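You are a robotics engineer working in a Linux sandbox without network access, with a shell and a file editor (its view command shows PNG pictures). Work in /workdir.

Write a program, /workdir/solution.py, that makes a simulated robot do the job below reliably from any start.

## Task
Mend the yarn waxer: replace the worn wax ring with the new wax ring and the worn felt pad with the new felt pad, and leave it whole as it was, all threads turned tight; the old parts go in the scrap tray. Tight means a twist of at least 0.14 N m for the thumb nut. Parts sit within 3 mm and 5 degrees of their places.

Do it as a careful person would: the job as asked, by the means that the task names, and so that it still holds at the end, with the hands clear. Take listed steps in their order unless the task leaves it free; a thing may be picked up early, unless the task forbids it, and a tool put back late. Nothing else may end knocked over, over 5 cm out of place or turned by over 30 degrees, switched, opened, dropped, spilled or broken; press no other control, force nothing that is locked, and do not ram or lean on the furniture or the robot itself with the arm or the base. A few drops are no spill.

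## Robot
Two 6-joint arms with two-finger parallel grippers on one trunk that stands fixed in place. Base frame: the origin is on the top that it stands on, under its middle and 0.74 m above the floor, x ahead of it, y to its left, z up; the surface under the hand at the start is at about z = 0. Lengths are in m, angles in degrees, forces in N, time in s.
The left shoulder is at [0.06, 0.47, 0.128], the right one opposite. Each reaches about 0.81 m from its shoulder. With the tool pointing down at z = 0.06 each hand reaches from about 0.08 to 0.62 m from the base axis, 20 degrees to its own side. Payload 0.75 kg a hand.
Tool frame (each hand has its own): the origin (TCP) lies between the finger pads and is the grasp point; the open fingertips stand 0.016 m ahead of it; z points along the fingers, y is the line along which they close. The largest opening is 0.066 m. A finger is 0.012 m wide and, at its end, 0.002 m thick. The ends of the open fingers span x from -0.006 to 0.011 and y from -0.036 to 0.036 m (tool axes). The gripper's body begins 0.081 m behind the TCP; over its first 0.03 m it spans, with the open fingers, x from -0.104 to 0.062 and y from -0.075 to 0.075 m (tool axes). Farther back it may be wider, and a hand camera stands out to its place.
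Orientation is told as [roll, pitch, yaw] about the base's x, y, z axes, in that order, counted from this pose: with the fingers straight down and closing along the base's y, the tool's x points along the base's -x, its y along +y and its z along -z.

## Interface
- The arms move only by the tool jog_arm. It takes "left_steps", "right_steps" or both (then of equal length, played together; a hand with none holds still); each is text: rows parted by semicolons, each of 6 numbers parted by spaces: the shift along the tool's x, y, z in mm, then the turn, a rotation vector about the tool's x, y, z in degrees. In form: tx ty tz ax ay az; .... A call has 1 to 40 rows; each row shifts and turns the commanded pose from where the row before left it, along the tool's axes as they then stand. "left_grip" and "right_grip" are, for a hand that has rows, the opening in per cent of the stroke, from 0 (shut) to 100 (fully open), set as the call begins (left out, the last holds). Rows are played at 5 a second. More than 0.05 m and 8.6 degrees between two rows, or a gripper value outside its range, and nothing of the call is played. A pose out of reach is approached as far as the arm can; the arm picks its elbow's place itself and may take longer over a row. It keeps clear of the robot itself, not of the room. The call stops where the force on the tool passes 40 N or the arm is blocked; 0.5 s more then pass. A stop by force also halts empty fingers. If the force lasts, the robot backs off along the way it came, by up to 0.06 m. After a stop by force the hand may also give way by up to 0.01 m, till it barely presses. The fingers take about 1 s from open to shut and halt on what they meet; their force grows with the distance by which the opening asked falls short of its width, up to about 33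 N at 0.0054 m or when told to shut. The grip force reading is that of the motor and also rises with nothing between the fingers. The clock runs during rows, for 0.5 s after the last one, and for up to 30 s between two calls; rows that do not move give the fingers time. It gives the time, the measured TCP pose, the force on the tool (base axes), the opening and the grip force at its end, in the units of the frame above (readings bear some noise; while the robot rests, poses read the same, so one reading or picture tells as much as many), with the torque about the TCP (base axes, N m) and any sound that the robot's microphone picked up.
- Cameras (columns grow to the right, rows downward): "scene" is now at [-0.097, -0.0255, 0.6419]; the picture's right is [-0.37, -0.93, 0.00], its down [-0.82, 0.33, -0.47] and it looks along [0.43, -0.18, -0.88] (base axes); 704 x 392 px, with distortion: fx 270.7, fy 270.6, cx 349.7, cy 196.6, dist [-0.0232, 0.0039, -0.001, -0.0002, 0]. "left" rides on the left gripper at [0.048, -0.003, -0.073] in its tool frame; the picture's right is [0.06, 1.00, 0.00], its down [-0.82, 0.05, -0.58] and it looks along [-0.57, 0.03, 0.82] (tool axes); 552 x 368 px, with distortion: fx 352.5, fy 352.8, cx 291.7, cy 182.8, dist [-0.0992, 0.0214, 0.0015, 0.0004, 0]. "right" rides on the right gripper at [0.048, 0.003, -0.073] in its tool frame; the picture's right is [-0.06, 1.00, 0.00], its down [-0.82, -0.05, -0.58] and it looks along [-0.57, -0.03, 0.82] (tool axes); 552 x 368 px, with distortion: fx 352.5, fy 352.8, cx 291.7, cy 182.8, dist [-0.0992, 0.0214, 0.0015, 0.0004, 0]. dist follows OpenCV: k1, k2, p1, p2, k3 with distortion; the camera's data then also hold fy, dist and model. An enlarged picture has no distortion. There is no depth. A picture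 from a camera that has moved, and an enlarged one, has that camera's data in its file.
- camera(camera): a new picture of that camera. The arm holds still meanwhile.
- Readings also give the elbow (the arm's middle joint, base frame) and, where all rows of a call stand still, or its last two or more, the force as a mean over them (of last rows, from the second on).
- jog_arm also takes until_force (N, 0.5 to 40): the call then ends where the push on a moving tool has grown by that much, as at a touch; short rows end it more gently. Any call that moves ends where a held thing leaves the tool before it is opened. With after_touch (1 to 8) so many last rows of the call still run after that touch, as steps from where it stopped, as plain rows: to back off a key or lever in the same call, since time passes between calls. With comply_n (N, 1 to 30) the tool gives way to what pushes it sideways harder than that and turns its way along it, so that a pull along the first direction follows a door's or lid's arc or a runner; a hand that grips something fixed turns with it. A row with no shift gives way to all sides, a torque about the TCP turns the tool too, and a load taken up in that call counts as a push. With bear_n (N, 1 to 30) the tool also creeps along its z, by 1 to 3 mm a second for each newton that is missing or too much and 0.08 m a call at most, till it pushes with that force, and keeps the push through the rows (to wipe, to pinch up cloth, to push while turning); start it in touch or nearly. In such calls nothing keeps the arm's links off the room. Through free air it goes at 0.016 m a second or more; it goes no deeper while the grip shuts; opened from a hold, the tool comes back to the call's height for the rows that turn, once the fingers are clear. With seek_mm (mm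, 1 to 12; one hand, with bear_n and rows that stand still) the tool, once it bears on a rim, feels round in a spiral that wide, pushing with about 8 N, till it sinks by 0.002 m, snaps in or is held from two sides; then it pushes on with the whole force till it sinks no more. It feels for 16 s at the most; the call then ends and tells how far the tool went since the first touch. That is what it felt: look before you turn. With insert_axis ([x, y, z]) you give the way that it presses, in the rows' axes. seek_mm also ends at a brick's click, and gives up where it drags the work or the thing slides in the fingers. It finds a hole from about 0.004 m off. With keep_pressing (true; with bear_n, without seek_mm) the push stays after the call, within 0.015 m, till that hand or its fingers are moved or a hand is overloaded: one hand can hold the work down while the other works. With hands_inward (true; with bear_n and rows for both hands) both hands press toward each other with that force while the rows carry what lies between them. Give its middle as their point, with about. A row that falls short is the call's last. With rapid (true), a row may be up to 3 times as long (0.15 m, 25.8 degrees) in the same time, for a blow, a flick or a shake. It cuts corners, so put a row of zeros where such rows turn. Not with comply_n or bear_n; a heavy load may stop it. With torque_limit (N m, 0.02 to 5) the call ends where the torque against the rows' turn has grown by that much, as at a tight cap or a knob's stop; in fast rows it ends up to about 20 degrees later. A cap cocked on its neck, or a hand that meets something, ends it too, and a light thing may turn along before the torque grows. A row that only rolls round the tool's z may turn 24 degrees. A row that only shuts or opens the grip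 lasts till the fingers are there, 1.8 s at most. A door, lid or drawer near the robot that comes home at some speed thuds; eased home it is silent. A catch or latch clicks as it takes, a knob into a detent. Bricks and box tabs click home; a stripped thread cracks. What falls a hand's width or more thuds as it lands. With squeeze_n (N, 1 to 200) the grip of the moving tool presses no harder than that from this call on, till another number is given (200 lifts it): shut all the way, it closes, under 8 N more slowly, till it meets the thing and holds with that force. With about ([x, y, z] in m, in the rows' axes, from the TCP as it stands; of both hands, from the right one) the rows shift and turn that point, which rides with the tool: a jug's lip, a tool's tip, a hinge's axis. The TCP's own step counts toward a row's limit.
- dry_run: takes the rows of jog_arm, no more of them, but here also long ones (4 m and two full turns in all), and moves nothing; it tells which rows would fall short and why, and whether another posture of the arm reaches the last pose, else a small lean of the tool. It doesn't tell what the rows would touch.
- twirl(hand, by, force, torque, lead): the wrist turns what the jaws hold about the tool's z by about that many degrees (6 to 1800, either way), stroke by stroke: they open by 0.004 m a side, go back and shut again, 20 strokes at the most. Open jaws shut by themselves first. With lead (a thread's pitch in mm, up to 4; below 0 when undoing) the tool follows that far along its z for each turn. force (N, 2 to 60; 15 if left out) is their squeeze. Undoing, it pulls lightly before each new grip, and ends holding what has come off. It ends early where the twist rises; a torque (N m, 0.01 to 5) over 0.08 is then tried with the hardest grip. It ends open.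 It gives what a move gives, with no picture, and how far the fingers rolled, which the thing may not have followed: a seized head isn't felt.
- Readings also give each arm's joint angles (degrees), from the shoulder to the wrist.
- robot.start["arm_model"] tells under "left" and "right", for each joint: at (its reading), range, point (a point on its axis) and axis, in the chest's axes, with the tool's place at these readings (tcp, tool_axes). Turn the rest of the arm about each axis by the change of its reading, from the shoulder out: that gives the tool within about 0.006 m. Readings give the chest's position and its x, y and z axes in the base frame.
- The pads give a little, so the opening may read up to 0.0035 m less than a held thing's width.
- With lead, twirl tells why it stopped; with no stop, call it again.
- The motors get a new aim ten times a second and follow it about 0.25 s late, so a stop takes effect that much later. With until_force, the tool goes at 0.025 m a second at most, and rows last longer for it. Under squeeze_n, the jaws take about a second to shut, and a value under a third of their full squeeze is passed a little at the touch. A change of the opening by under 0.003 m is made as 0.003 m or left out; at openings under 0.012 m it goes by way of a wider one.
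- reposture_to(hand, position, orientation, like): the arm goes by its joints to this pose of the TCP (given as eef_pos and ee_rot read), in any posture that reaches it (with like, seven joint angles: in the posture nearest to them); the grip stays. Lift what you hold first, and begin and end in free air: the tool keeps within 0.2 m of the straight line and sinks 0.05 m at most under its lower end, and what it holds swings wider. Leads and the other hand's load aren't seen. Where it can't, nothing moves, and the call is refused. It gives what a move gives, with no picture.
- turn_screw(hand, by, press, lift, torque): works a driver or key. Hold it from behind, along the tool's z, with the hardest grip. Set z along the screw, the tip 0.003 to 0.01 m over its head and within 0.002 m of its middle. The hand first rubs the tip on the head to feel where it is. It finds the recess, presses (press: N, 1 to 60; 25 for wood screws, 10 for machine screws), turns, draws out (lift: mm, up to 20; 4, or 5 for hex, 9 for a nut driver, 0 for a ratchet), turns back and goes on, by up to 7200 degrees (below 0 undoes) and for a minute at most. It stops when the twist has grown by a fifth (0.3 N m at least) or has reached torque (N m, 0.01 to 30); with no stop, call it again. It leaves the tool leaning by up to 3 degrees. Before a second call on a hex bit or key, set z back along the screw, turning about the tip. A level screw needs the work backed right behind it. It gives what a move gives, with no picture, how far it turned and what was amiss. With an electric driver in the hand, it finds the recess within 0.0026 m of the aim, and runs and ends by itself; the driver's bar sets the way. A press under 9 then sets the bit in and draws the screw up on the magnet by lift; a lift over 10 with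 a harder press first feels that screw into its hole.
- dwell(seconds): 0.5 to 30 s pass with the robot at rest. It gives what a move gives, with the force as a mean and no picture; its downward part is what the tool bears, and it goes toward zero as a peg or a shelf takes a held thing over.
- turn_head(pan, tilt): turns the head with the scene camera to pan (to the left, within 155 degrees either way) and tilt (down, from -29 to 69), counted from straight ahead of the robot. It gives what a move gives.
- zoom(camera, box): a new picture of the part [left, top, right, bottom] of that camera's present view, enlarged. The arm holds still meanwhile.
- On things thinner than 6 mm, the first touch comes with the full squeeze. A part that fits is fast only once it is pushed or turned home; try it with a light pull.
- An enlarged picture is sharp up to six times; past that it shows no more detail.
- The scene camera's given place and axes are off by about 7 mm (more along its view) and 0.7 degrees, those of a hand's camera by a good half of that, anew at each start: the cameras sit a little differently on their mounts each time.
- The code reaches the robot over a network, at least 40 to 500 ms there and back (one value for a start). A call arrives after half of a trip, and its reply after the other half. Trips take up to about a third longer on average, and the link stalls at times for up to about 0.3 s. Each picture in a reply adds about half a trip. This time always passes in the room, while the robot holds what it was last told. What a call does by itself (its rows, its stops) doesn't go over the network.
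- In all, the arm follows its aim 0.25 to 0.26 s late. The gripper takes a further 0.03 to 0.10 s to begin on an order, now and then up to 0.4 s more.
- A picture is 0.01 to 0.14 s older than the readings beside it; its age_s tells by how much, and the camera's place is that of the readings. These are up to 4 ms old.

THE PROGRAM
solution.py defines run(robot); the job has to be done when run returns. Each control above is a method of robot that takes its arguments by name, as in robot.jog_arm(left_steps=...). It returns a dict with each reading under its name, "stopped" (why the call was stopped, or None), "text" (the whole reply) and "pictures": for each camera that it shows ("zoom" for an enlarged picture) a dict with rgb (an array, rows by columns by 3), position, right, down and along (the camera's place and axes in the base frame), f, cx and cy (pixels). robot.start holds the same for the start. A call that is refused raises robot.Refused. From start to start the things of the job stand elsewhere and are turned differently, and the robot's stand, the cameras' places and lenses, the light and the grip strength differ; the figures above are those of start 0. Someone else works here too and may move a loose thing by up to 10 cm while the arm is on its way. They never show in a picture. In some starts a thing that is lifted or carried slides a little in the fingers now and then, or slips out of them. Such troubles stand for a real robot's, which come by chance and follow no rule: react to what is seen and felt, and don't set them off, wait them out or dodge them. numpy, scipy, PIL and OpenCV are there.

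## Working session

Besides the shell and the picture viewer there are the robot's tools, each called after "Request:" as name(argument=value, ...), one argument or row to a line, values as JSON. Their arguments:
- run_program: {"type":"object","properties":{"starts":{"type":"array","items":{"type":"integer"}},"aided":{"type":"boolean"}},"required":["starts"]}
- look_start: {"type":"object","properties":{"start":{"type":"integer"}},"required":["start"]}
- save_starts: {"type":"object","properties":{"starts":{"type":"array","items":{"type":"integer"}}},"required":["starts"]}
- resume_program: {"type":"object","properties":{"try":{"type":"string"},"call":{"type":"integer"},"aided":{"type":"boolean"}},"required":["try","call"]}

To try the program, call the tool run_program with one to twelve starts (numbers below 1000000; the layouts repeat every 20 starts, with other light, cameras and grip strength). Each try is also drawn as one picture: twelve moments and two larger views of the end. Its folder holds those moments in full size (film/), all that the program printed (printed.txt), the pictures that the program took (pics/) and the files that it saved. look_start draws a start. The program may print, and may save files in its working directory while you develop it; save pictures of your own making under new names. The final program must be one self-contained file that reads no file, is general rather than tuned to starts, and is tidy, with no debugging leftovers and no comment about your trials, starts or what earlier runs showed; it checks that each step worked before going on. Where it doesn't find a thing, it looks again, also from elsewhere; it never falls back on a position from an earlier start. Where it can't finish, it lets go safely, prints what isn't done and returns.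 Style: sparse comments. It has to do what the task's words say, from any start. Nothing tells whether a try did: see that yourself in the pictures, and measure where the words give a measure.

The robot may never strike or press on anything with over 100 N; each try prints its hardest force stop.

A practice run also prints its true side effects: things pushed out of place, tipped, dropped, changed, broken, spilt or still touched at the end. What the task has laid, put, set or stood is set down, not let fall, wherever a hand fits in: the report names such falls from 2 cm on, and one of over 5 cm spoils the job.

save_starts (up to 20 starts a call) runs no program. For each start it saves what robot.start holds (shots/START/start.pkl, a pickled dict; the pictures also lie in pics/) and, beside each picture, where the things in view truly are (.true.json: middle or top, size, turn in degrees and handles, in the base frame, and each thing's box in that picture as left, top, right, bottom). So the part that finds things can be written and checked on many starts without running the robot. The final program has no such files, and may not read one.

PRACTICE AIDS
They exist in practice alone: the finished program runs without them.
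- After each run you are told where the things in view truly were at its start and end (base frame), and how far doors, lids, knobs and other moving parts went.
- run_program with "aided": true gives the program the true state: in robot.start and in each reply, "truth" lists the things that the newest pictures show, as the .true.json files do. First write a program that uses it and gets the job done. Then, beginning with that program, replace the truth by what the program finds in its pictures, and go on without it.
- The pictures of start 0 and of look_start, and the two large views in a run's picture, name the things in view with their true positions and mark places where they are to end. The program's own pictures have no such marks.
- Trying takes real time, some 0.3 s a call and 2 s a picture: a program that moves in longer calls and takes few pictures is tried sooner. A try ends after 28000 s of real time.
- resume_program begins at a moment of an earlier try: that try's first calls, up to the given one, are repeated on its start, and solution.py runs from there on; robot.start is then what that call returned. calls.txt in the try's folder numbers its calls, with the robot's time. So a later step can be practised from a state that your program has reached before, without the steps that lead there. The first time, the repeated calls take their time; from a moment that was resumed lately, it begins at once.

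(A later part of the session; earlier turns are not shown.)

```bash
cd /workdir && cat src/k_job.py; cat dev/tail.py
```

```text
PITCH = 1 * MM
STROKE_TURN = 168 * DEG
STROKE_RISE = PITCH * STROKE_TURN / (2 * np.pi)
THREAD = 6.5 * MM
TIGHT = 0.22


class Job(Handling):
    """The work on the waxer. Each step tells whether it is seen to be done, and else works toward that."""

    def __init__(self, robot):
        super().__init__(robot)
        self.tight, bench = False, self.bench
        park, scrap = (self.park, "take off the %s"), (self.scrap, "put the %s in the scrap tray")
        install, fasten = (self.install, "put on the %s"), (self.fasten, "turn the %s tight")
        check = (self.scrap, "see that the %s is still in the scrap tray")
        order = [(park, bench.nut), (park, bench.weight), (scrap, bench.old_pad), (park, bench.disc),
                 (scrap, bench.old_ring), (install, bench.ring), (install, bench.disc), (install, bench.pad),
                 (install, bench.weight), (fasten, bench.nut), (check, bench.old_pad), (check, bench.old_ring)]
        self.steps = [(step, part, task) for (step, task), part in order]

    def get_bearings(self):
        for hand in self.hands:
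            hand.withdraw()
            for yaw in np.radians([-20, 20, 0]):
                if hand.calibrate():
                    break
                hand.go(hand_pose(hand.pose[:3, 3], yaw))
        self.survey()
        for hand in (self.left, self.right):
            self.look_at_waxer(hand, back=0.11)
        self.survey()
        for part in (self.bench.ring, self.bench.pad):
            self.look_for(part)

    def over_spindle(self, hand, height):
        """The hand's pose that has the held part upright on the spindle's line, at this height."""
        now = hand.pose @ hand.hold
        return pose(turn(swing(now[:3, 2], UP)) @ now[:3, :3], apply(self.bench.waxer, height * UP)) @ inv(hand.hold)

    def held_height(self, hand):
        return (inv(self.bench.waxer) @ hand.pose @ hand.hold)[2, 3]

    def slide(self, hand, end, force=12):
        """Takes the held part along the spindle in short steps. Tells whether it met something."""
        start = self.held_height(hand)
        heights = np.linspace(start, end, int(abs(end - start) / 0.012) + 2)[1:]
        return hand.glide(self.over_spindle(hand, 0), self.bench.waxer[:3, 2], heights, force)

    def take_hold(self, hand, part):
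        """Grips the topmost part on the spindle."""
        bench = self.bench
        self.look_at_waxer(hand)
        yaw = hand.bearing(bench.waxer[:3, 3])
        T = bench.on_spindle(bench.stack[part], yaw)
        hand.go(at_height(self.grasp(part, T), STUD_TOP + TIPS + 0.02))

        def measure(view):
            if not bench.sight_waxer(hand, view):
                raise Trouble("the waxer isn't where it was")
            return bench.on_spindle(bench.stack[part], yaw)
        self.close_on(hand, part, T, self.grasp(part, T), measure)

    def draw_off(self, hand):
        part = hand.part
        if self.slide(hand, STUD_TOP + 0.01, force=15) and self.slide(hand, STUD_TOP + 0.01, force=10):
            self.lower(hand)
            raise Trouble("the %s doesn't come off the spindle" % part.name)
        del self.bench.stack[part]
        hand.look()

    def lower(self, hand):
        """Slides the held part down the spindle till it bears, and lets go there."""
        part = hand.part
        if not self.slide(hand, part.seat - 9 * MM, force=10) or self.held_height(hand) < part.seat - 7 * MM:
            raise Trouble("the %s doesn't come to its seat" % part.name)
        self.bench.stack[part] = max(part.seat, self.held_height(hand))
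        hand.let_go()

    def fetch(self, part, hands, squarely=False):
        """Gets the part into one of these hands, by way of the table where need be."""
        bench = self.bench
        for _ in range(8):
            hand = self.holder(part)
            if hand in hands and not (squarely and (hand.pinched or tilt_of(hand.hold) > 12 * DEG)):
                return hand
            if hand:
                self.set_down(hand, self.free_spots(part, {hand, self.right}))
            elif part is bench.nut and part in bench.stack:
                self.unscrew()
            elif part in bench.stack:
                self.take_hold(self.right, part)
                self.draw_off(self.right)
            else:
                grasps = ((hand, self.plan_grasp(hand, part)) for hand in self.hands)
                hand, grasp = next((pair for pair in grasps if pair[1] is not None), (None, None))
                if hand is None:
                    raise Trouble("the %s is out of reach" % part.name)
                self.pick(hand, part, grasp)
        raise Trouble("the %s can't be held squarely" % part.name)

    def bring_over_stud(self, hand):
        bench = self.bench
        for again in (False, True):
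            if again:
                self.look_at_waxer(hand)
            level = hand_pose(bench.waxer[:3, 3] + SAFE_HEIGHT * UP, hand.bearing(bench.waxer[:3, 3]))
            hand.travel(shifted(level, -level[:3, :3] @ hand.hold[:3, 3] * [1, 1, 0]))
            hand.go(self.over_spindle(hand, STUD_TOP + 0.018))
            if bench.sight_waxer(hand, hand.look()):
                hand.glide(self.over_spindle(hand, 0), UP, STUD_TOP + np.array([0.012, 0.007, 0.003]))
                return
        raise Trouble("the waxer isn't where it was")

    def seek(self, hand):
        hand.command(hand.aim, rest=2, bear_n=5, seek_mm=3)
        hand.check_hold()

    def put_on(self, hand):
        part = hand.part
        self.bring_over_stud(hand)
        if self.slide(hand, 0.089) and not part.soft:
            self.seek(hand)
            self.slide(hand, 0.089)
        if part.soft:
            hand.look()
        if self.held_height(hand) > 0.094:
            raise Trouble("the %s doesn't go on the spindle" % part.name)
        self.lower(hand)

    def stroke_middle(self):
        """The yaw about which the right hand has most room to turn the nut."""
        hand, room = self.right, self.bench.room(spindle=False)
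        centre, points = apply(self.bench.waxer, 0.108 * UP), hand_underside(0.045)
        bearing = hand.bearing(centre)
        sweep = np.linspace(-0.5, 0.5, 13) * STROKE_TURN

        def merit(middle):
            rooms = [room.around(apply(hand_pose(centre, middle + yaw), points)) for yaw in sweep]
            return min(rooms) - abs(middle - bearing + 25 * DEG)
        return max(bearing + np.arange(-60, 61, 10) * DEG, key=merit)

    def grip_nut(self, yaw):
        """Takes the nut on the stud with the last joint's axis on the spindle's."""
        hand, nut = self.right, self.bench.nut
        T = self.bench.on_spindle(self.bench.stack[nut], yaw)
        grasp = T @ pose(FINGERS_DOWN, (TIPS + nut.gap) * UP)
        if hand.pose[2, 3] > grasp[2, 3] + 0.01:
            hand.travel(backed(grasp, 0.032), opening=0.046)
            hand.glide(grasp, UP, (0.021, 0.006, 0))
        else:
            hand.open(0.042)
            hand.roll(hand.roll_at(hand.pose) - hand.roll_at(grasp), spin=22 * DEG)
        hand.settle(grasp, 1.4 * MM)
        hand.grip(nut, 200)
        if abs(hand.width - 2 * nut.radius + 1.5 * MM) > 3.5 * MM:
            raise Trouble("the fingers missed the thumb nut")
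        hold = inv(hand.pose) @ T
        hand.part, hand.hold = nut, shifted(hold, [0, -hold[1, 3], 0])

    def nut_lifts(self):
        """Tries the held nut with a light pull."""
        hand, start = self.right, self.right.pose
        hand.step(shifted(start, 5 * MM * UP), step=0.003, until_force=20)
        if hand.pose[2, 3] - start[2, 3] > 2.5 * MM:
            return True
        hand.step(start, step=0.003, until_force=30)
        return False

    def unscrew(self):
        hand, stack, nut = self.right, self.bench.stack, self.bench.nut
        self.look_at_waxer(hand)
        middle = self.stroke_middle()
        for stroke in range(24):
            self.grip_nut(middle - STROKE_TURN / 2)
            hand.roll(-STROKE_TURN, -STROKE_RISE, spin=(8 if stroke == 0 else 21) * DEG)
            stack[nut] = min(stack[nut] + STROKE_RISE, nut.seat + THREAD)
            if stack[nut] > nut.seat + THREAD - 0.6 * MM and self.nut_lifts():
                if not self.slide(hand, STUD_TOP + 0.01):
                    del stack[nut]
                    hand.look()
                    return
                self.slide(hand, stack[nut])
        raise Trouble("the thumb nut doesn't come off")

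    def start_nut(self):
        hand, nut = self.fetch(self.bench.nut, [self.right], squarely=True), self.bench.nut
        self.bring_over_stud(hand)
        self.slide(hand, nut.seat, force=10)
        if self.held_height(hand) > nut.seat + THREAD + 2 * MM:
            self.seek(hand)
        if abs(self.held_height(hand) - nut.seat - THREAD) > 2.5 * MM:
            raise Trouble("the thumb nut doesn't go on the stud")
        self.bench.stack[nut] = nut.seat + THREAD

    def screw_down(self):
        """Turns the nut down, and then on in small steps till the twist has grown enough."""
        hand, stack, nut = self.right, self.bench.stack, self.bench.nut
        middle, idle = self.stroke_middle(), []
        for _ in range(24):
            self.grip_nut(middle + STROKE_TURN / 2)
            start = hand.roll_at(hand.pose)
            hand.step(shifted(hand.pose, -1 * MM * UP), until_force=8)
            stopped = hand.roll(STROKE_TURN - 30 * DEG, STROKE_RISE, torque_limit=0.12,
                                spin=(21 if stack[nut] > nut.seat + 2 * MM else 8) * DEG)
            stack[nut] = max(stack[nut] - PITCH * (start - hand.roll_at(hand.pose)) / (2 * np.pi), nut.seat)
            if not stopped and hand.twist > -0.16:
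                idle.append(-hand.twist)
                continue
            for _ in range(12):
                if -hand.twist - np.clip(np.median(idle or [0.06]), 0.03, 0.09) > TIGHT:
                    hand.let_go()
                    self.tight = True
                    return
                hand.roll(4 * DEG, rest=1)
        raise Trouble("the thumb nut doesn't come tight")

    def park(self, part):
        if part in self.bench.loose:
            return True
        self.set_down(self.fetch(part, [self.right]), self.free_spots(part, [self.right]))

    def look_into_tray(self):
        hand, bench = self.right, self.bench
        self.make_way_for(hand)
        view = hand.visit(bench.tray[:3, 3], 0.1)
        if not bench.sight_tray(view):
            self.survey()
        return view

    def scrap(self, part):
        bench = self.bench
        if bench.in_tray(part):
            score, T = bench.identify(self.look_into_tray(), part, part.middle(bench.loose[part]), 0.02)
            if score < SEEN:
                raise Trouble("the %s can't be seen in the tray" % part.name)
            bench.loose[part] = T
            return bench.in_tray(part)
        hand = self.fetch(part, [self.right])
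        hand.pinch()
        self.look_into_tray()
        self.set_down(hand, apply(bench.tray, TRAY_SPOTS))

    def height_seen(self, part):
        """How far above its seat the part is seen on the spindle."""
        if not self.bench.find_on_spindle(self.look_at_waxer(self.right), part):
            raise Trouble("the %s can't be seen on the spindle" % part.name)
        return self.bench.stack[part] - part.seat

    def install(self, part):
        bench = self.bench
        if part not in bench.stack:
            above = bench.waxer[:3, 3] + (SAFE_HEIGHT + 0.04) * UP
            hands = self.hands if self.left.reaches(hand_pose(above, self.left.bearing(above))) else [self.right]
            self.put_on(self.fetch(part, hands, squarely=True))
        elif self.height_seen(part) > 2.5 * MM:
            self.take_hold(self.right, part)
            self.lower(self.right)
        else:
            bench.stack[part] = part.seat
            return True

    def fasten(self, nut):
        if nut not in self.bench.stack:
            self.start_nut()
        elif self.height_seen(nut) < 2.5 * MM and self.tight:
            return True
        elif self.tight:
            self.tight = False
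            self.unscrew()
            return False
        self.screw_down()

    def recover(self, part):
        """Gets the hands clear and looks at everything anew."""
        bench = self.bench
        hand = min(self.hands, key=lambda hand: norm(hand.pose[:2, 3] - bench.waxer[:2, 3]))
        last_seen = bench.loose[part][:3, 3] if part in bench.loose else hand.pose[:3, 3] * [1, 1, 0]
        if hand.part and part in bench.stack:
            hand.let_go()
        for hand in self.hands:
            if not hand.part and hand.width < 2 * part.radius + 0.01:
                hand.open(2 * part.radius + 0.012)
        self.survey()
        if not self.holder(part):
            self.look_for(part, last_seen)

    def manage(self, step, part):
        """Repeats a step till it is done, with a fresh look at everything after each trouble."""
        troubles, muddled = [], False
        for _ in range(24):
            try:
                if muddled:
                    self.recover(part)
                muddled = False
                if step(part):
                    return
            except (Trouble, self.bench.robot.Refused) as trouble:
                print("Trouble:", trouble)
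                troubles.append(str(trouble))
                muddled = True
                if troubles.count(troubles[-1]) > 5:
                    break
        raise Trouble("the %s can't be brought to its place" % part.name)

    def mend(self):
        for tries_left in (2, 1, 0):
            try:
                self.get_bearings()
                break
            except Trouble:
                if not tries_left:
                    raise
        while self.steps:
            self.manage(*self.steps[0][:2])
            self.steps.pop(0)

    def finish(self):
        """Sets down whatever is still held, and takes the hands clear."""
        for hand in sorted(self.hands, key=lambda hand: hand.pose[2, 3]):
            for _ in range(3):
                try:
                    if hand.part in self.bench.stack:
                        hand.let_go()
                    elif hand.part:
                        self.make_way_for(hand)
                        self.set_down(hand, self.free_spots(hand.part, [hand]))
                    hand.withdraw()
                    break
                except (Trouble, self.bench.robot.Refused) as trouble:
                    print("Trouble:", trouble)


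def run(robot):
    job = Job(robot)
    try:
        job.mend()
    except (Trouble, robot.Refused) as trouble:
        print("Giving up:", trouble)
    finally:
        job.finish()
        for _, part, task in job.steps:
            print("Not done:", task % part.name)


# ---- development logging, not part of the solution ----
import pickle as _pickle, traceback as _tb, time as _time, sys as _sys
np.set_printoptions(precision=1, suppress=True, linewidth=200)
_LOG = []
_OUT = open("log.txt", "w")
def _say(*a): print(*a, file=_OUT, flush=True)
class _Spy:
    def __init__(s, robot): s.r, s.start, s.Refused, s.n, s.truth = robot, robot.start, robot.Refused, 0, {}; s.keep(robot.start); s.last = robot.start
    def keep(s, reply):
        for t in reply.get("truth") or []:
            if "centre" in t: s.truth[t["name"] + (" L" if t["name"] == "porcelain disc" and abs(t["centre"][2] - .039) < .002 else "")] = t
    def __getattr__(s, name):
        def call(**k):
            s.n += 1
            if s.n > _MAXN: raise RuntimeError("too many calls")
            reply = getattr(s.r, name)(**k); s.keep(reply); s.last = reply
            if name == "jog_arm":
                side = "right" if "right_steps" in k else "left"
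                rows = np.array([r.split() for r in k[side + "_steps"].split(";")], float)
                _say("   #%d %s" % (s.n, side[0]), rows.sum(0), {a: round(b, 2) for a, b in k.items() if "steps" not in a} or "", "p", np.array(reply[side + "_eef_pos"]) * 1e3,
                     "F", np.array(reply[side + "_ft_force"]), "tz %.2f w %.1f/%.1f" % (reply[side + "_wrist_torque"][2], reply[side + "_gripper_width"] * 1e3, reply[side + "_gripper_force"]),
                     ("STOP " + reply["stopped"].split("):")[-1].split(";")[0][:60]) if reply["stopped"] else "", "".join(" SOUND " + l for l in reply["text"].split("\n") if "sound" in l.lower() or "heard" in l.lower()))
            if name in ("camera", "zoom"): s.pic = list(reply["pictures"].values())[0]; s.picn = s.n; _say("   #%d" % s.n, name, k)
            return reply
        return call
_MAXN = globals().get("_MAXN", 1300)
def _wrap(cls, name, after=None):
    f = getattr(cls, name)
    def g(self, *a, **k):
        if not after: _say(name, *[getattr(x, "name", getattr(x, "side", "")) for x in a], "(after #%d)" % _SPY.n)
        r = f(self, *a, **k)
        if after: after(self, r, *a, **k)
        return r
    setattr(cls, name, g)
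_vinit = View.__init__
def _vinit2(self, picture):
    _vinit(self, picture); self.pic, self.n, self.truth = picture, _SPY.n, dict(_SPY.truth)
View.__init__ = _vinit2
def _entry(view, **k):
    _LOG.append(dict(n=view.n, pic=view.pic, pose=view.pose, screens=list(view.screens), truth=view.truth, **k))
def _true(view, part):
    t = view.truth.get({"new wax ring": "wax ring", "new felt pad": "felt pad"}.get(part.name, part.name))
    return np.array(t["centre"]) if t else np.full(3, np.nan)
def _find(self, r, view, poses, radius, *dev):
    how = _sys._getframe(2).f_code.co_name
    _say("  find[%d]" % view.n, how, self.name, len(poses), "score %.2f" % r[0], "at", r[1][:3, 3] * 1e3, "moved", (r[1] - poses[0])[:3, 3] * 1e3, "tilt %.0f" % np.degrees(tilt_of(r[1])), "-true", (self.middle(r[1]) - _true(view, self)) * 1e3)
    _entry(view, kind="part", how=how, name=self.name, T=poses[0], poses=poses, radius=radius, dev=dev, fit=r[1], score=r[0], hands={h.side: (h.pose, h.width, getattr(h.part, "name", None)) for h in _JOB.hands})
def _sight(self, r, view, camera, guess=None):
    t = view.truth.get("yarn waxer")
    _say("  waxer[%d]" % view.n, r, "rough" if guess is not None else "", *((self.waxer[:3, 3] * 1e3, "tilt %.2f" % np.degrees(tilt_of(self.waxer)), "-true", (self.waxer[:2, 3] - t["centre"][:2]) * 1e3 if t else "") if r else ()))
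    _entry(view, kind="waxer", ok=r, T=self.waxer if r else self.calibration.waxer, stack={p.name: h for p, h in self.stack.items()})
def _survey(self, r):
    _say("  survey", r, *((self.tray[:2, 3] * 1e3, self.board[:2, 3] * 1e3) if self.tray is not None else ()))
    _entry(self.overview, kind="survey", ok=r, T=self.waxer, tray=self.tray, board=self.board, wood=self.wood, tall=self.tall)
def _tray(self, r, view):
    t = view.truth.get("scrap tray")
    _say("  tray[%d]" % view.n, r, self.tray[:2, 3] * 1e3, "-true", (self.tray[:2, 3] - t["centre"][:2]) * 1e3 if t else "")
    _entry(view, kind="tray", ok=r, T=self.tray, waxer=self.waxer)
def _move(self, r, goal, **k):
    _say("        miss", twist_to(goal, self.pose)[:3] * 1e3, "lag", np.degrees(self.lag)[:5].round(2).tolist(), "s", self.strain[:5])
_wrap(Arm, "move", _move); _wrap(Part, "find", _find); _wrap(Bench, "sight", _sight); _wrap(Bench, "survey", _survey); _wrap(Bench, "sight_tray", _tray)
for _c in (Handling, Job):
    for _n in [n for n, f in vars(_c).items() if callable(f) and n[0] != "_" and n not in ("grasp", "best_pose", "over_spindle", "plan_grasp", "holder", "make_way_for", "held_height", "manage", "free_spots", "stroke_middle")]: _wrap(_c, _n)
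_init = Job.__init__
def _init2(self, robot):
    global _JOB
    _JOB = self; _init(self, robot)
Job.__init__ = _init2
_tinit = Trouble.__init__
def _tinit2(self, *a):
    _tinit(self, *a); _say("TROUBLE", *a, "(after #%d)" % _SPY.n)
Trouble.__init__ = _tinit2
_run = run
def run(robot):
    global _SPY
    _SPY = _Spy(robot); t0 = _time.time(); c0 = _time.process_time()
    try: _run(_SPY)
    except Exception: _say(_tb.format_exc()); print(_tb.format_exc().strip().split("\n")[-1][-200:], "after", _SPY.n)
    _say("real %.0f cpu %.0f" % (_time.time() - t0, _time.process_time() - c0))
    _pickle.dump(_LOG, open("log.pkl", "wb"))
```

```bash
cd /workdir && cat src/c_shapes.py src/d_vision.py src/e_calib.py src/f_table.py; ls dev runs | head -120
```

```text
def circle(radius, z, count=60):
    angle = np.arange(count) * 2 * np.pi / count
    return np.c_[radius * np.cos(angle), radius * np.sin(angle), np.full(count, z)]


def puck(radius, bottom, top, bevel):
    rings = [(radius - bevel, bottom), (radius, bottom + bevel), (radius, top - bevel), (radius - bevel, top)]
    return np.vstack([circle(r, z) for r, z in rings])


def slab(half_length, half_width, bottom, top, rounding):
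    arc = np.radians([0, 30, 60, 90])
    a, e = (grid.ravel() for grid in np.meshgrid(arc, arc))
    corner = rounding * np.c_[np.cos(e) * np.cos(a), np.cos(e) * np.sin(a), np.sin(e)]
    corner += np.array([half_length, half_width, (top - bottom) / 2]) - rounding
    return np.vstack([corner * signs for signs in product((1, -1), repeat=3)]) + (top + bottom) / 2 * UP


def grid(half_length, half_width, z, step=0.01):
    axes = [np.linspace(-half, half, int(2 * half / step) + 2) for half in (half_length, half_width)]
    x, y = np.meshgrid(*axes)
    return np.c_[x.ravel(), y.ravel(), np.full(x.size, z)]


TIPS = 16.1 * MM
TIP_MIDDLE = 3.4 * MM
FINGER = np.array([[13.5, 12.7, -8.9], [8.5, 1.9, 16.1], [8.5, -0.1, 16.1], [-1.3, -0.1, 16.1], [-15.7, 3.9, -23.9],
                   [18.5, 23.5, -33.9], [-22.9, 5.9, -43.9], [20, 70, -40], [-20, 70, -40]]) * MM


def fingers(opening):
    return [(FINGER + [0, opening / 2, 0]) * [1, side, 1] for side in (1, -1)]


PLATE_HALF = np.array([0.11, 0.05])
PLATE_TOP = 17.3 * MM
PLATE = slab(*PLATE_HALF, 5.2 * MM, PLATE_TOP, 4 * MM)
STUD_TOP = 108 * MM
TRAY_HALF, TRAY_FLOOR, TRAY_RIM = np.array([0.075, 0.06]), 4 * MM, 22 * MM
BOARD_HALF, BOARD_TOP = np.array([0.1, 0.11]), 12 * MM
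WOOD = np.float32([0.3, 0.47, 4.8])

# Mixes of red, green and blue in which edges are sought. A single mix has to fall outward across the edge.
ANY_COLOUR = np.float32([[1, 0, 0.2], [-1, 1, 0.2], [0, -1, 0.2]]) / 12
GREEN = np.float32([[-1], [1], [0]]) / 12
WHITE = np.float32([[0], [0], [1]]) / 20
BLACK = np.float32([[-1], [-1], [-1]]) / 45


class View:
    """A picture with its lens, the camera's pose and the outlines of what is known to stand in front."""

    def __init__(self, picture):
        self.rgb = cv2.GaussianBlur(picture["rgb"].astype(np.float32), (0, 0), 0.7) + 5
        self.size = np.array(self.rgb.shape[1::-1])
        self.focal = np.array([picture["f"], picture.get("fy", picture["f"])])
        self.centre = np.array([picture["cx"], picture["cy"]])
        self.lens = np.array(picture.get("dist", np.zeros(5)), float)
        axes = Rotation.from_matrix(np.transpose([picture["right"], picture["down"], picture["along"]]))
        self.pose = pose(axes.as_matrix(), picture["position"])
        self.screens = []

    @cached_property
    def tint(self):
        """Log red/green, log green/blue and log green, each counted from the table's wood."""
        tint = np.log(self.rgb) @ np.float32([[1, 0, 0], [-1, 1, 1], [0, -1, 0]])
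        wood = tint[(abs(tint - WOOD) < [0.16, 0.2, 0.8]).all(-1)]
        return tint - (np.median(wood, 0) if len(wood) > 3000 else WOOD)

    @cached_property
    def clear(self):
        """Which pixels no screen hides."""
        mask = np.ones(self.rgb.shape[:2], np.float32)
        for corners in self.screens:
            cv2.fillConvexPoly(mask, np.int32(corners * self.focal + self.centre), 0)
        return cv2.erode(mask, np.ones((7, 7)), borderValue=0)

    @cached_property
    def edges(self):
        """The colour gradient's structure tensor, scaled so that any clear edge counts as one."""
        smooth = cv2.GaussianBlur(self.rgb @ ANY_COLOUR, (0, 0), 1.2)
        dx, dy = (cv2.Sobel(smooth, -1, *order) / 8 for order in ((1, 0), (0, 1)))
        tensor = np.dstack([(dx * dx).sum(2), (dx * dy).sum(2), (dy * dy).sum(2)])
        return tensor * (self.clear / (tensor[..., 0] + tensor[..., 2] + 0.25 ** 2))[..., None]

    def flat(self, points):
        local = (points - self.pose[:3, 3]) @ self.pose[:3, :3]
        return np.clip(local[..., :2] / np.maximum(local[..., 2:], 0.005), -50, 50)

    def pixels(self, points):
        x, y = np.moveaxis(np.clip(self.flat(points), -1.6, 1.6), -1, 0)
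        k1, k2, p1, p2, k3 = self.lens
        r = x * x + y * y
        bent = [x * k + 2 * p1 * x * y + p2 * (r + 2 * x * x), y * k + p1 * (r + 2 * y * y) + 2 * p2 * x * y]
        return np.stack(bent, -1) * self.focal + self.centre

    def outline(self, solid):
        """The corners of a convex solid's silhouette, in order."""
        return solid[cv2.convexHull(np.float32(1000 * self.flat(solid)), returnPoints=False).ravel()]

    def screen(self, solid):
        self.screens.append(self.flat(self.outline(solid)))

    def covered(self, points, corners, margin):
        sides = np.roll(corners, -1, 0) - corners
        inward = sides[:, ::-1] * [-1, 1] / (np.linalg.norm(sides, axis=1, keepdims=True) + 1e-12)
        return (self.flat(points) @ inward.T - (corners * inward).sum(1) > -margin / self.focal[0]).all(-1)

    def shows(self, points, margin=3):
        uv = self.pixels(points)
        shown = ((uv > margin) & (uv < self.size - 1 - margin)).all(-1)
        for screen in self.screens:
            shown &= ~self.covered(points, screen, margin)
        return shown

    def along(self, outline, count):
        """Points spread evenly over an outline as it is seen, and its direction at them."""
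        sides = np.roll(outline, -1, 0) - outline
        lengths = np.linalg.norm(self.flat(outline + sides) - self.flat(outline), axis=1)
        ends = np.cumsum(lengths)
        way = (np.arange(count) + 0.5) / count * ends[-1]
        i = np.searchsorted(ends, way)
        return outline[i] + sides[i] * (1 - (ends[i] - way) / lengths[i])[:, None], sides[i]

    def across(self, points, directions):
        """The pixels of points on an outline, and the outward normals there."""
        uv = self.pixels(points)
        step = self.pixels(points + 1e-5 * directions / np.linalg.norm(directions, axis=-1, keepdims=True)) - uv
        return uv, step[..., ::-1] * [1, -1] / (np.linalg.norm(step, axis=-1, keepdims=True) + 1e-12)


def sample(image, uv):
    uv = np.float32(uv)
    return cv2.remap(image, uv[..., 0], uv[..., 1], cv2.INTER_LINEAR, borderMode=cv2.BORDER_REPLICATE)


def find_edges(rgb, mix, uv, normals, reach):
    """Where, along each normal, the mix changes most steeply. The last pixels are settled in linear light."""
    way = np.arange(-reach - 1.5, reach + 1.51, 0.5)
    profile = sample(rgb, uv[:, None] + way[:, None] * normals[:, None])
    if reach <= 3:
        level = profile.mean((1, 2), keepdims=True)
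        profile = level * (profile / level) ** 2.2 / 2.2
    slope, way = (profile[:, :-4] - profile[:, 4:]) @ mix, way[2:-2]
    slope = np.linalg.norm(slope, axis=2) if mix is ANY_COLOUR else np.maximum(slope[..., 0], 0)
    peaks = slope[:, 1:-1] * (slope[:, 1:-1] >= np.maximum(slope[:, :-2], slope[:, 2:]))
    rows, best = np.arange(len(uv)), np.argmax(peaks * np.exp(-0.5 * (way[1:-1] / reach) ** 2), 1)
    a, b, c = (slope[rows, best + k] for k in range(3))
    offset = way[best + 1] + 0.25 * np.clip((a - c) / np.minimum(a - 2 * b + c, -1e-6), -1, 1)
    return uv + offset[:, None] * normals, peaks[rows, best]


class Fit:
    """Moves a thing from pose T, within the covariance spread, till its contours lie on the picture's edges.

    contours(T, reach) lists (mix, points, directions) for the stretches that should show; matches counts,
    for each of them, the points that lie on an edge.
    """
    CONTRAST = 0.5

    def __init__(self, view, T, spread, contours, reaches, twist=np.zeros(6)):
        self.twist, self.spread, self.pose = twist.copy(), spread, T
        self.share, self.matches = 0.0, np.zeros(1)
        prior = np.linalg.inv(spread)
        for reach in reaches:
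            now = nudged(T, self.twist)
            stretch, local, normals, edges, strength = self.measure(view, now, contours(now, reach), reach)
            if len(local) < 8:
                return
            scale, usable = max(0.5, reach / 4), strength > self.CONTRAST
            for _ in range(3):
                points = apply(nudged(T, self.twist), local)
                misses = ((view.pixels(points) - edges) * normals).sum(1)
                slopes = np.transpose([((view.pixels(points + 1e-6 * axis) - edges) * normals).sum(1) - misses
                                       for axis in np.eye(3)]) / 1e-6
                J = np.c_[slopes, np.cross(points - T[:3, 3] - self.twist[:3], slopes)]
                weights = usable / (scale ** 2 + misses ** 2) / 4
                information = J.T * weights @ J + prior
                self.twist -= np.linalg.solve(information, J.T @ (weights * misses) + prior @ self.twist)
        self.pose, self.spread = nudged(T, self.twist), np.linalg.inv(information)
        self.matches = np.bincount(stretch, usable & (abs(misses) < 2.4 * scale))
        self.share = self.matches.sum() / len(misses)

    @staticmethod
    def measure(view, T, contours, reach):
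        found = [(np.zeros(0, int), np.zeros((0, 3)), np.zeros((0, 2)), np.zeros((0, 2)), np.zeros(0))]
        for i, (mix, points, directions) in enumerate(contours):
            shown = view.shows(points, min(reach, 4) + 2)
            if shown.any():
                uv, normals = view.across(points[shown], directions[shown])
                edges, strength = find_edges(view.rgb, mix, uv, normals, reach)
                found.append((np.full(len(uv), i), apply(inv(T), points[shown]), normals, edges, strength))
        return [np.concatenate(column) for column in zip(*found)]


def variances(*deviations):
    return np.diag(np.hstack(deviations) ** 2)


def find_mount(view, hand, opening):
    """The camera's true pose in the tool frame, from where the fingers show in its picture."""
    lines = []
    for side, finger in zip((1, -1), fingers(opening)):
        for a, b, count, inset in ((0, 1, 14, 0.08), (2, 3, 8, 0.2), (3, 4, 14, 0.08)):
            share = np.linspace(inset, 1 - inset, count)[:, None]
            points = apply(inv(view.pose) @ hand, finger[a] + share * (finger[b] - finger[a]))
            lines.append((points, side * np.gradient(points, axis=0)))

    def contours(T, reach):
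        return [(BLACK, apply(T, points), -directions @ T[:3, :3].T) for points, directions in lines]

    spread = variances([3 * MM] * 3, [0.3 * DEG] * 3)
    spread[:3, :3] += np.outer(view.pose[:3, 2], view.pose[:3, 2]) * (7 * MM) ** 2
    fit = Fit(view, view.pose, spread, contours, (30, 25, 15, 8, 5, 3, 2))
    return inv(hand) @ view.pose @ inv(fit.pose) @ view.pose, fit.share
class Calibration:
    """A Kalman filter over the errors of both arms and of the head camera, with the waxer as its landmark."""
    ARM = np.r_[np.array([0.6, 0.8, 0.5, 2.5, 1.5, 1.7]) * DEG, [0.4 * MM] * 3, [0.3 * DEG] * 3]
    SLACK = variances([0.4 * MM] * 3, [0.1 * DEG] * 3)

    def __init__(self):
        self.state = np.zeros(33)
        self.errors = {"right": self.state[:12], "left": self.state[12:24], "scene": self.state[24:30]}
        self.spread = variances(self.ARM, self.ARM, [8 * MM] * 3, [0.7 * DEG] * 3, np.zeros(3))

    @property
    def waxer(self):
        return upright([*self.state[30:32], 0], self.state[32])

    def place_waxer(self, T):
        self.state[30:] = *T[:2, 3], np.arctan2(T[1, 0], T[0, 0])
        self.spread[30:], self.spread[:, 30:] = 0, 0
        self.loosen_waxer(20 * MM, 4 * DEG)

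    def loosen_waxer(self, shift, angle):
        self.spread[30:, 30:] += variances(shift, shift, angle)

    def sight(self, view, camera, contours, reaches, guess=None):
        """Learns from a view of the waxer and gives its pose there. camera() is the pose under the present errors."""
        kept = self.state.copy()
        for stage in (reaches, (3, 2)):
            view.pose, T, H = camera(), self.waxer, np.zeros((6, 33))
            for i in range(33):
                self.state[i] += 1e-5
                H[:, i] = twist_to(T, view.pose @ inv(camera()) @ self.waxer) / 1e-5
                self.state[i] -= 1e-5
            expected = H @ self.spread @ H.T + self.SLACK
            fit = Fit(view, T, expected, contours, stage, twist_to(T, T if guess is None else guess))
            if fit.share < 0.55 or fit.matches.sum() < 30 or fit.matches[1:].sum() < 10:
                self.state[:] = kept
                return None
            gain = self.spread @ H.T @ np.linalg.inv(expected)
            self.state += gain @ fit.twist
            guess = camera() @ inv(view.pose) @ fit.pose
        self.spread -= gain @ (expected - fit.spread) @ gain.T
        view.pose = camera()
        return guess
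CELL = 2.5 * MM
CELLS = np.stack(np.meshgrid(np.arange(-0.08, 0.66, CELL), np.arange(-0.62, 0.56, CELL), indexing="ij"), -1)


def cell_of(points):
    index = np.rint((np.asarray(points)[..., :2] - CELLS[0, 0]) / CELL).astype(int)
    return tuple(np.moveaxis(np.clip(index, 0, np.array(CELLS.shape[:2]) - 1), -1, 0))


def cells_in(T, half):
    return (abs((CELLS - T[:2, 3]) @ T[:2, :2]) < half).all(-1)


def cells_near(point, radius):
    return np.linalg.norm(CELLS - point[:2], axis=-1) < radius


def grown(cells, margin):
    size = 2 * int(round(margin / CELL)) + 1
    return cv2.dilate(np.float32(cells), cv2.getStructuringElement(cv2.MORPH_ELLIPSE, (size, size)))


def ramp(value, zero, one):
    return np.clip((value - zero) / (one - zero), -1, 1)


def greenness(view):
    red, yellow, _ = cv2.split(view.tint)
    return np.minimum((ramp(red, -0.2, -0.3) + ramp(0.6 * yellow - red, 0.2, 0.3)) / 2, ramp(yellow, 0.2, 0.1))


def greyness(view):
    return np.minimum(ramp(view.tint[..., 1], -0.2, -0.3), ramp(view.tint[..., 2], -1.0, -0.8))


def woodness(view):
    red, yellow, light = cv2.split(view.tint)
    return np.minimum(ramp(np.hypot(red + 0.15 * light, yellow + 0.22 * light), 0.22, 0.16), ramp(light, -1.3, -1.1))


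def from_above(view, image, z):
    """An image laid over the table's cells at height z, zero where the view doesn't show them."""
    points = np.dstack([CELLS, np.full(CELLS.shape[:2], z)])
    return sample(np.float32(image), view.pixels(points)) * view.shows(points)


def find_rectangle(evidence, half, where=True, yaws=np.arange(-180, 0, 6) * DEG):
    """The pose of the rectangle that is best filled with evidence and bare round about, and its score up to 1."""
    span = np.arange(-1, 1.001, 1 / int((norm(half) + 0.02) / CELL)) * int((norm(half) + 0.02) / CELL) * CELL
    offsets = np.stack(np.meshgrid(span, span, indexing="ij"), -1)

    def trial(yaw):
        beyond = (abs(offsets @ turn(yaw * UP)[:2, :2]) - half).max(-1)
        inside = np.clip(0.5 - beyond / CELL, 0, 1)
        around = (1 - inside) * (beyond < 0.014)
        kernel = (inside / inside.sum() - around / around.sum()) / 2
        scores = np.where(where, cv2.filter2D(np.float32(evidence), -1, kernel, borderType=cv2.BORDER_CONSTANT), -1)
        best = np.unravel_index(scores.argmax(), scores.shape)
        return scores[best], yaw, best

    _, rough, _ = max(map(trial, yaws))
    score, yaw, best = max(map(trial, rough + np.arange(-3, 4) * DEG))
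    return upright([*CELLS[best], 0], yaw), score


def rising_outward(strange):
    """Heights for large unknown things such as the leaflet, which are taken to rise steeply from their near foot."""
    strange = np.uint8(strange & (CELLS[..., 0] > 0.2))
    strange = cv2.morphologyEx(strange, cv2.MORPH_CLOSE, np.ones((7, 7), np.uint8))
    strange = cv2.morphologyEx(strange, cv2.MORPH_OPEN, np.ones((23, 23), np.uint8))
    return np.float32(3 * CELL * np.cumsum(np.cumsum(strange, axis=0) > 0, axis=0))


def hand_underside(opening):
    """Points on the fingers, the camera and the body of a hand, in its tool frame."""
    points = [grid(0.085, 0.075, TIPS - 0.095, 0.012) - [0.02, 0, 0], grid(0.022, 0.024, TIPS - 0.075) + [0.048, 0, 0]]
    for h in np.arange(0, 0.09, 0.005):
        xs = np.linspace(-1.3 * MM - 0.36 * h, 8.5 * MM + 0.2 * h, 3)
        ys = opening / 2 + np.array([0, 2 * MM + 0.45 * h])
        points.append([[x, side * y, TIPS - h] for x, y, side in product(xs, ys, (1, -1))])
    return np.vstack(points)


class Room:
    """How much room a hand has over a map of heights."""
    MARGINS = np.array([0, 2.5, 5, 10, 15, 20]) * MM

    def __init__(self, heights):
        self.maps = np.dstack([grown(heights, margin) for margin in self.MARGINS])

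    def around(self, points):
        """The count of margins that the points keep, for each set of points along the last axis but one."""
        return (self.maps[cell_of(points)] < points[..., 2:] + 4 * MM).all(-2).sum(-1)
dev:
arm1.py
brief.sh
common.py
crop.py
e1.py
e10.py
e2.py
e3.py
e4.py
e5.py
e6.py
e7.py
e8.py
e9.py
err.pkl
f1.py
f2.py
fing.py
geo.py
lib0.py
load.py
mont.py
nutfit.py
nutv.py
s1.py
s2.py
show.sh
sub.py
t1.py
t2.py
t3.py
t4.py
t5.py
t6.py
t_open.py
t_servo.py
tail.py
v1.py
v2.py
v3.py
v4.py
v5.py
vis0.py
wfit.py
x_bear.py
x_creep.py
x_screw.py
x_seek.py
x_t.py

runs:
002_start1
003_start15
004_start0
005_start0
006_start0
007_start0
008_start13
009_start0
010_start0
011_start0
012_start13
013_start0
013_start2
013_start4
013_start7
014_start0
014_start13
015_start0
016_start10
016_start12
016_start13
016_start3
016_start5
016_start6
017_start0
018_start0
019_start0
020_start0
021_start0
022_start0
022_start2
023_start0
023_start1
024_start0
025_start0
026_start15
027_start1
028_start1
029_start1
030_start1
031_start13
031_start3
032_start1
033_start1
034_start1
035_start0
035_start12
035_start13
035_start2
035_start3
035_start6
036_start6
037_start13
038_start3
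```

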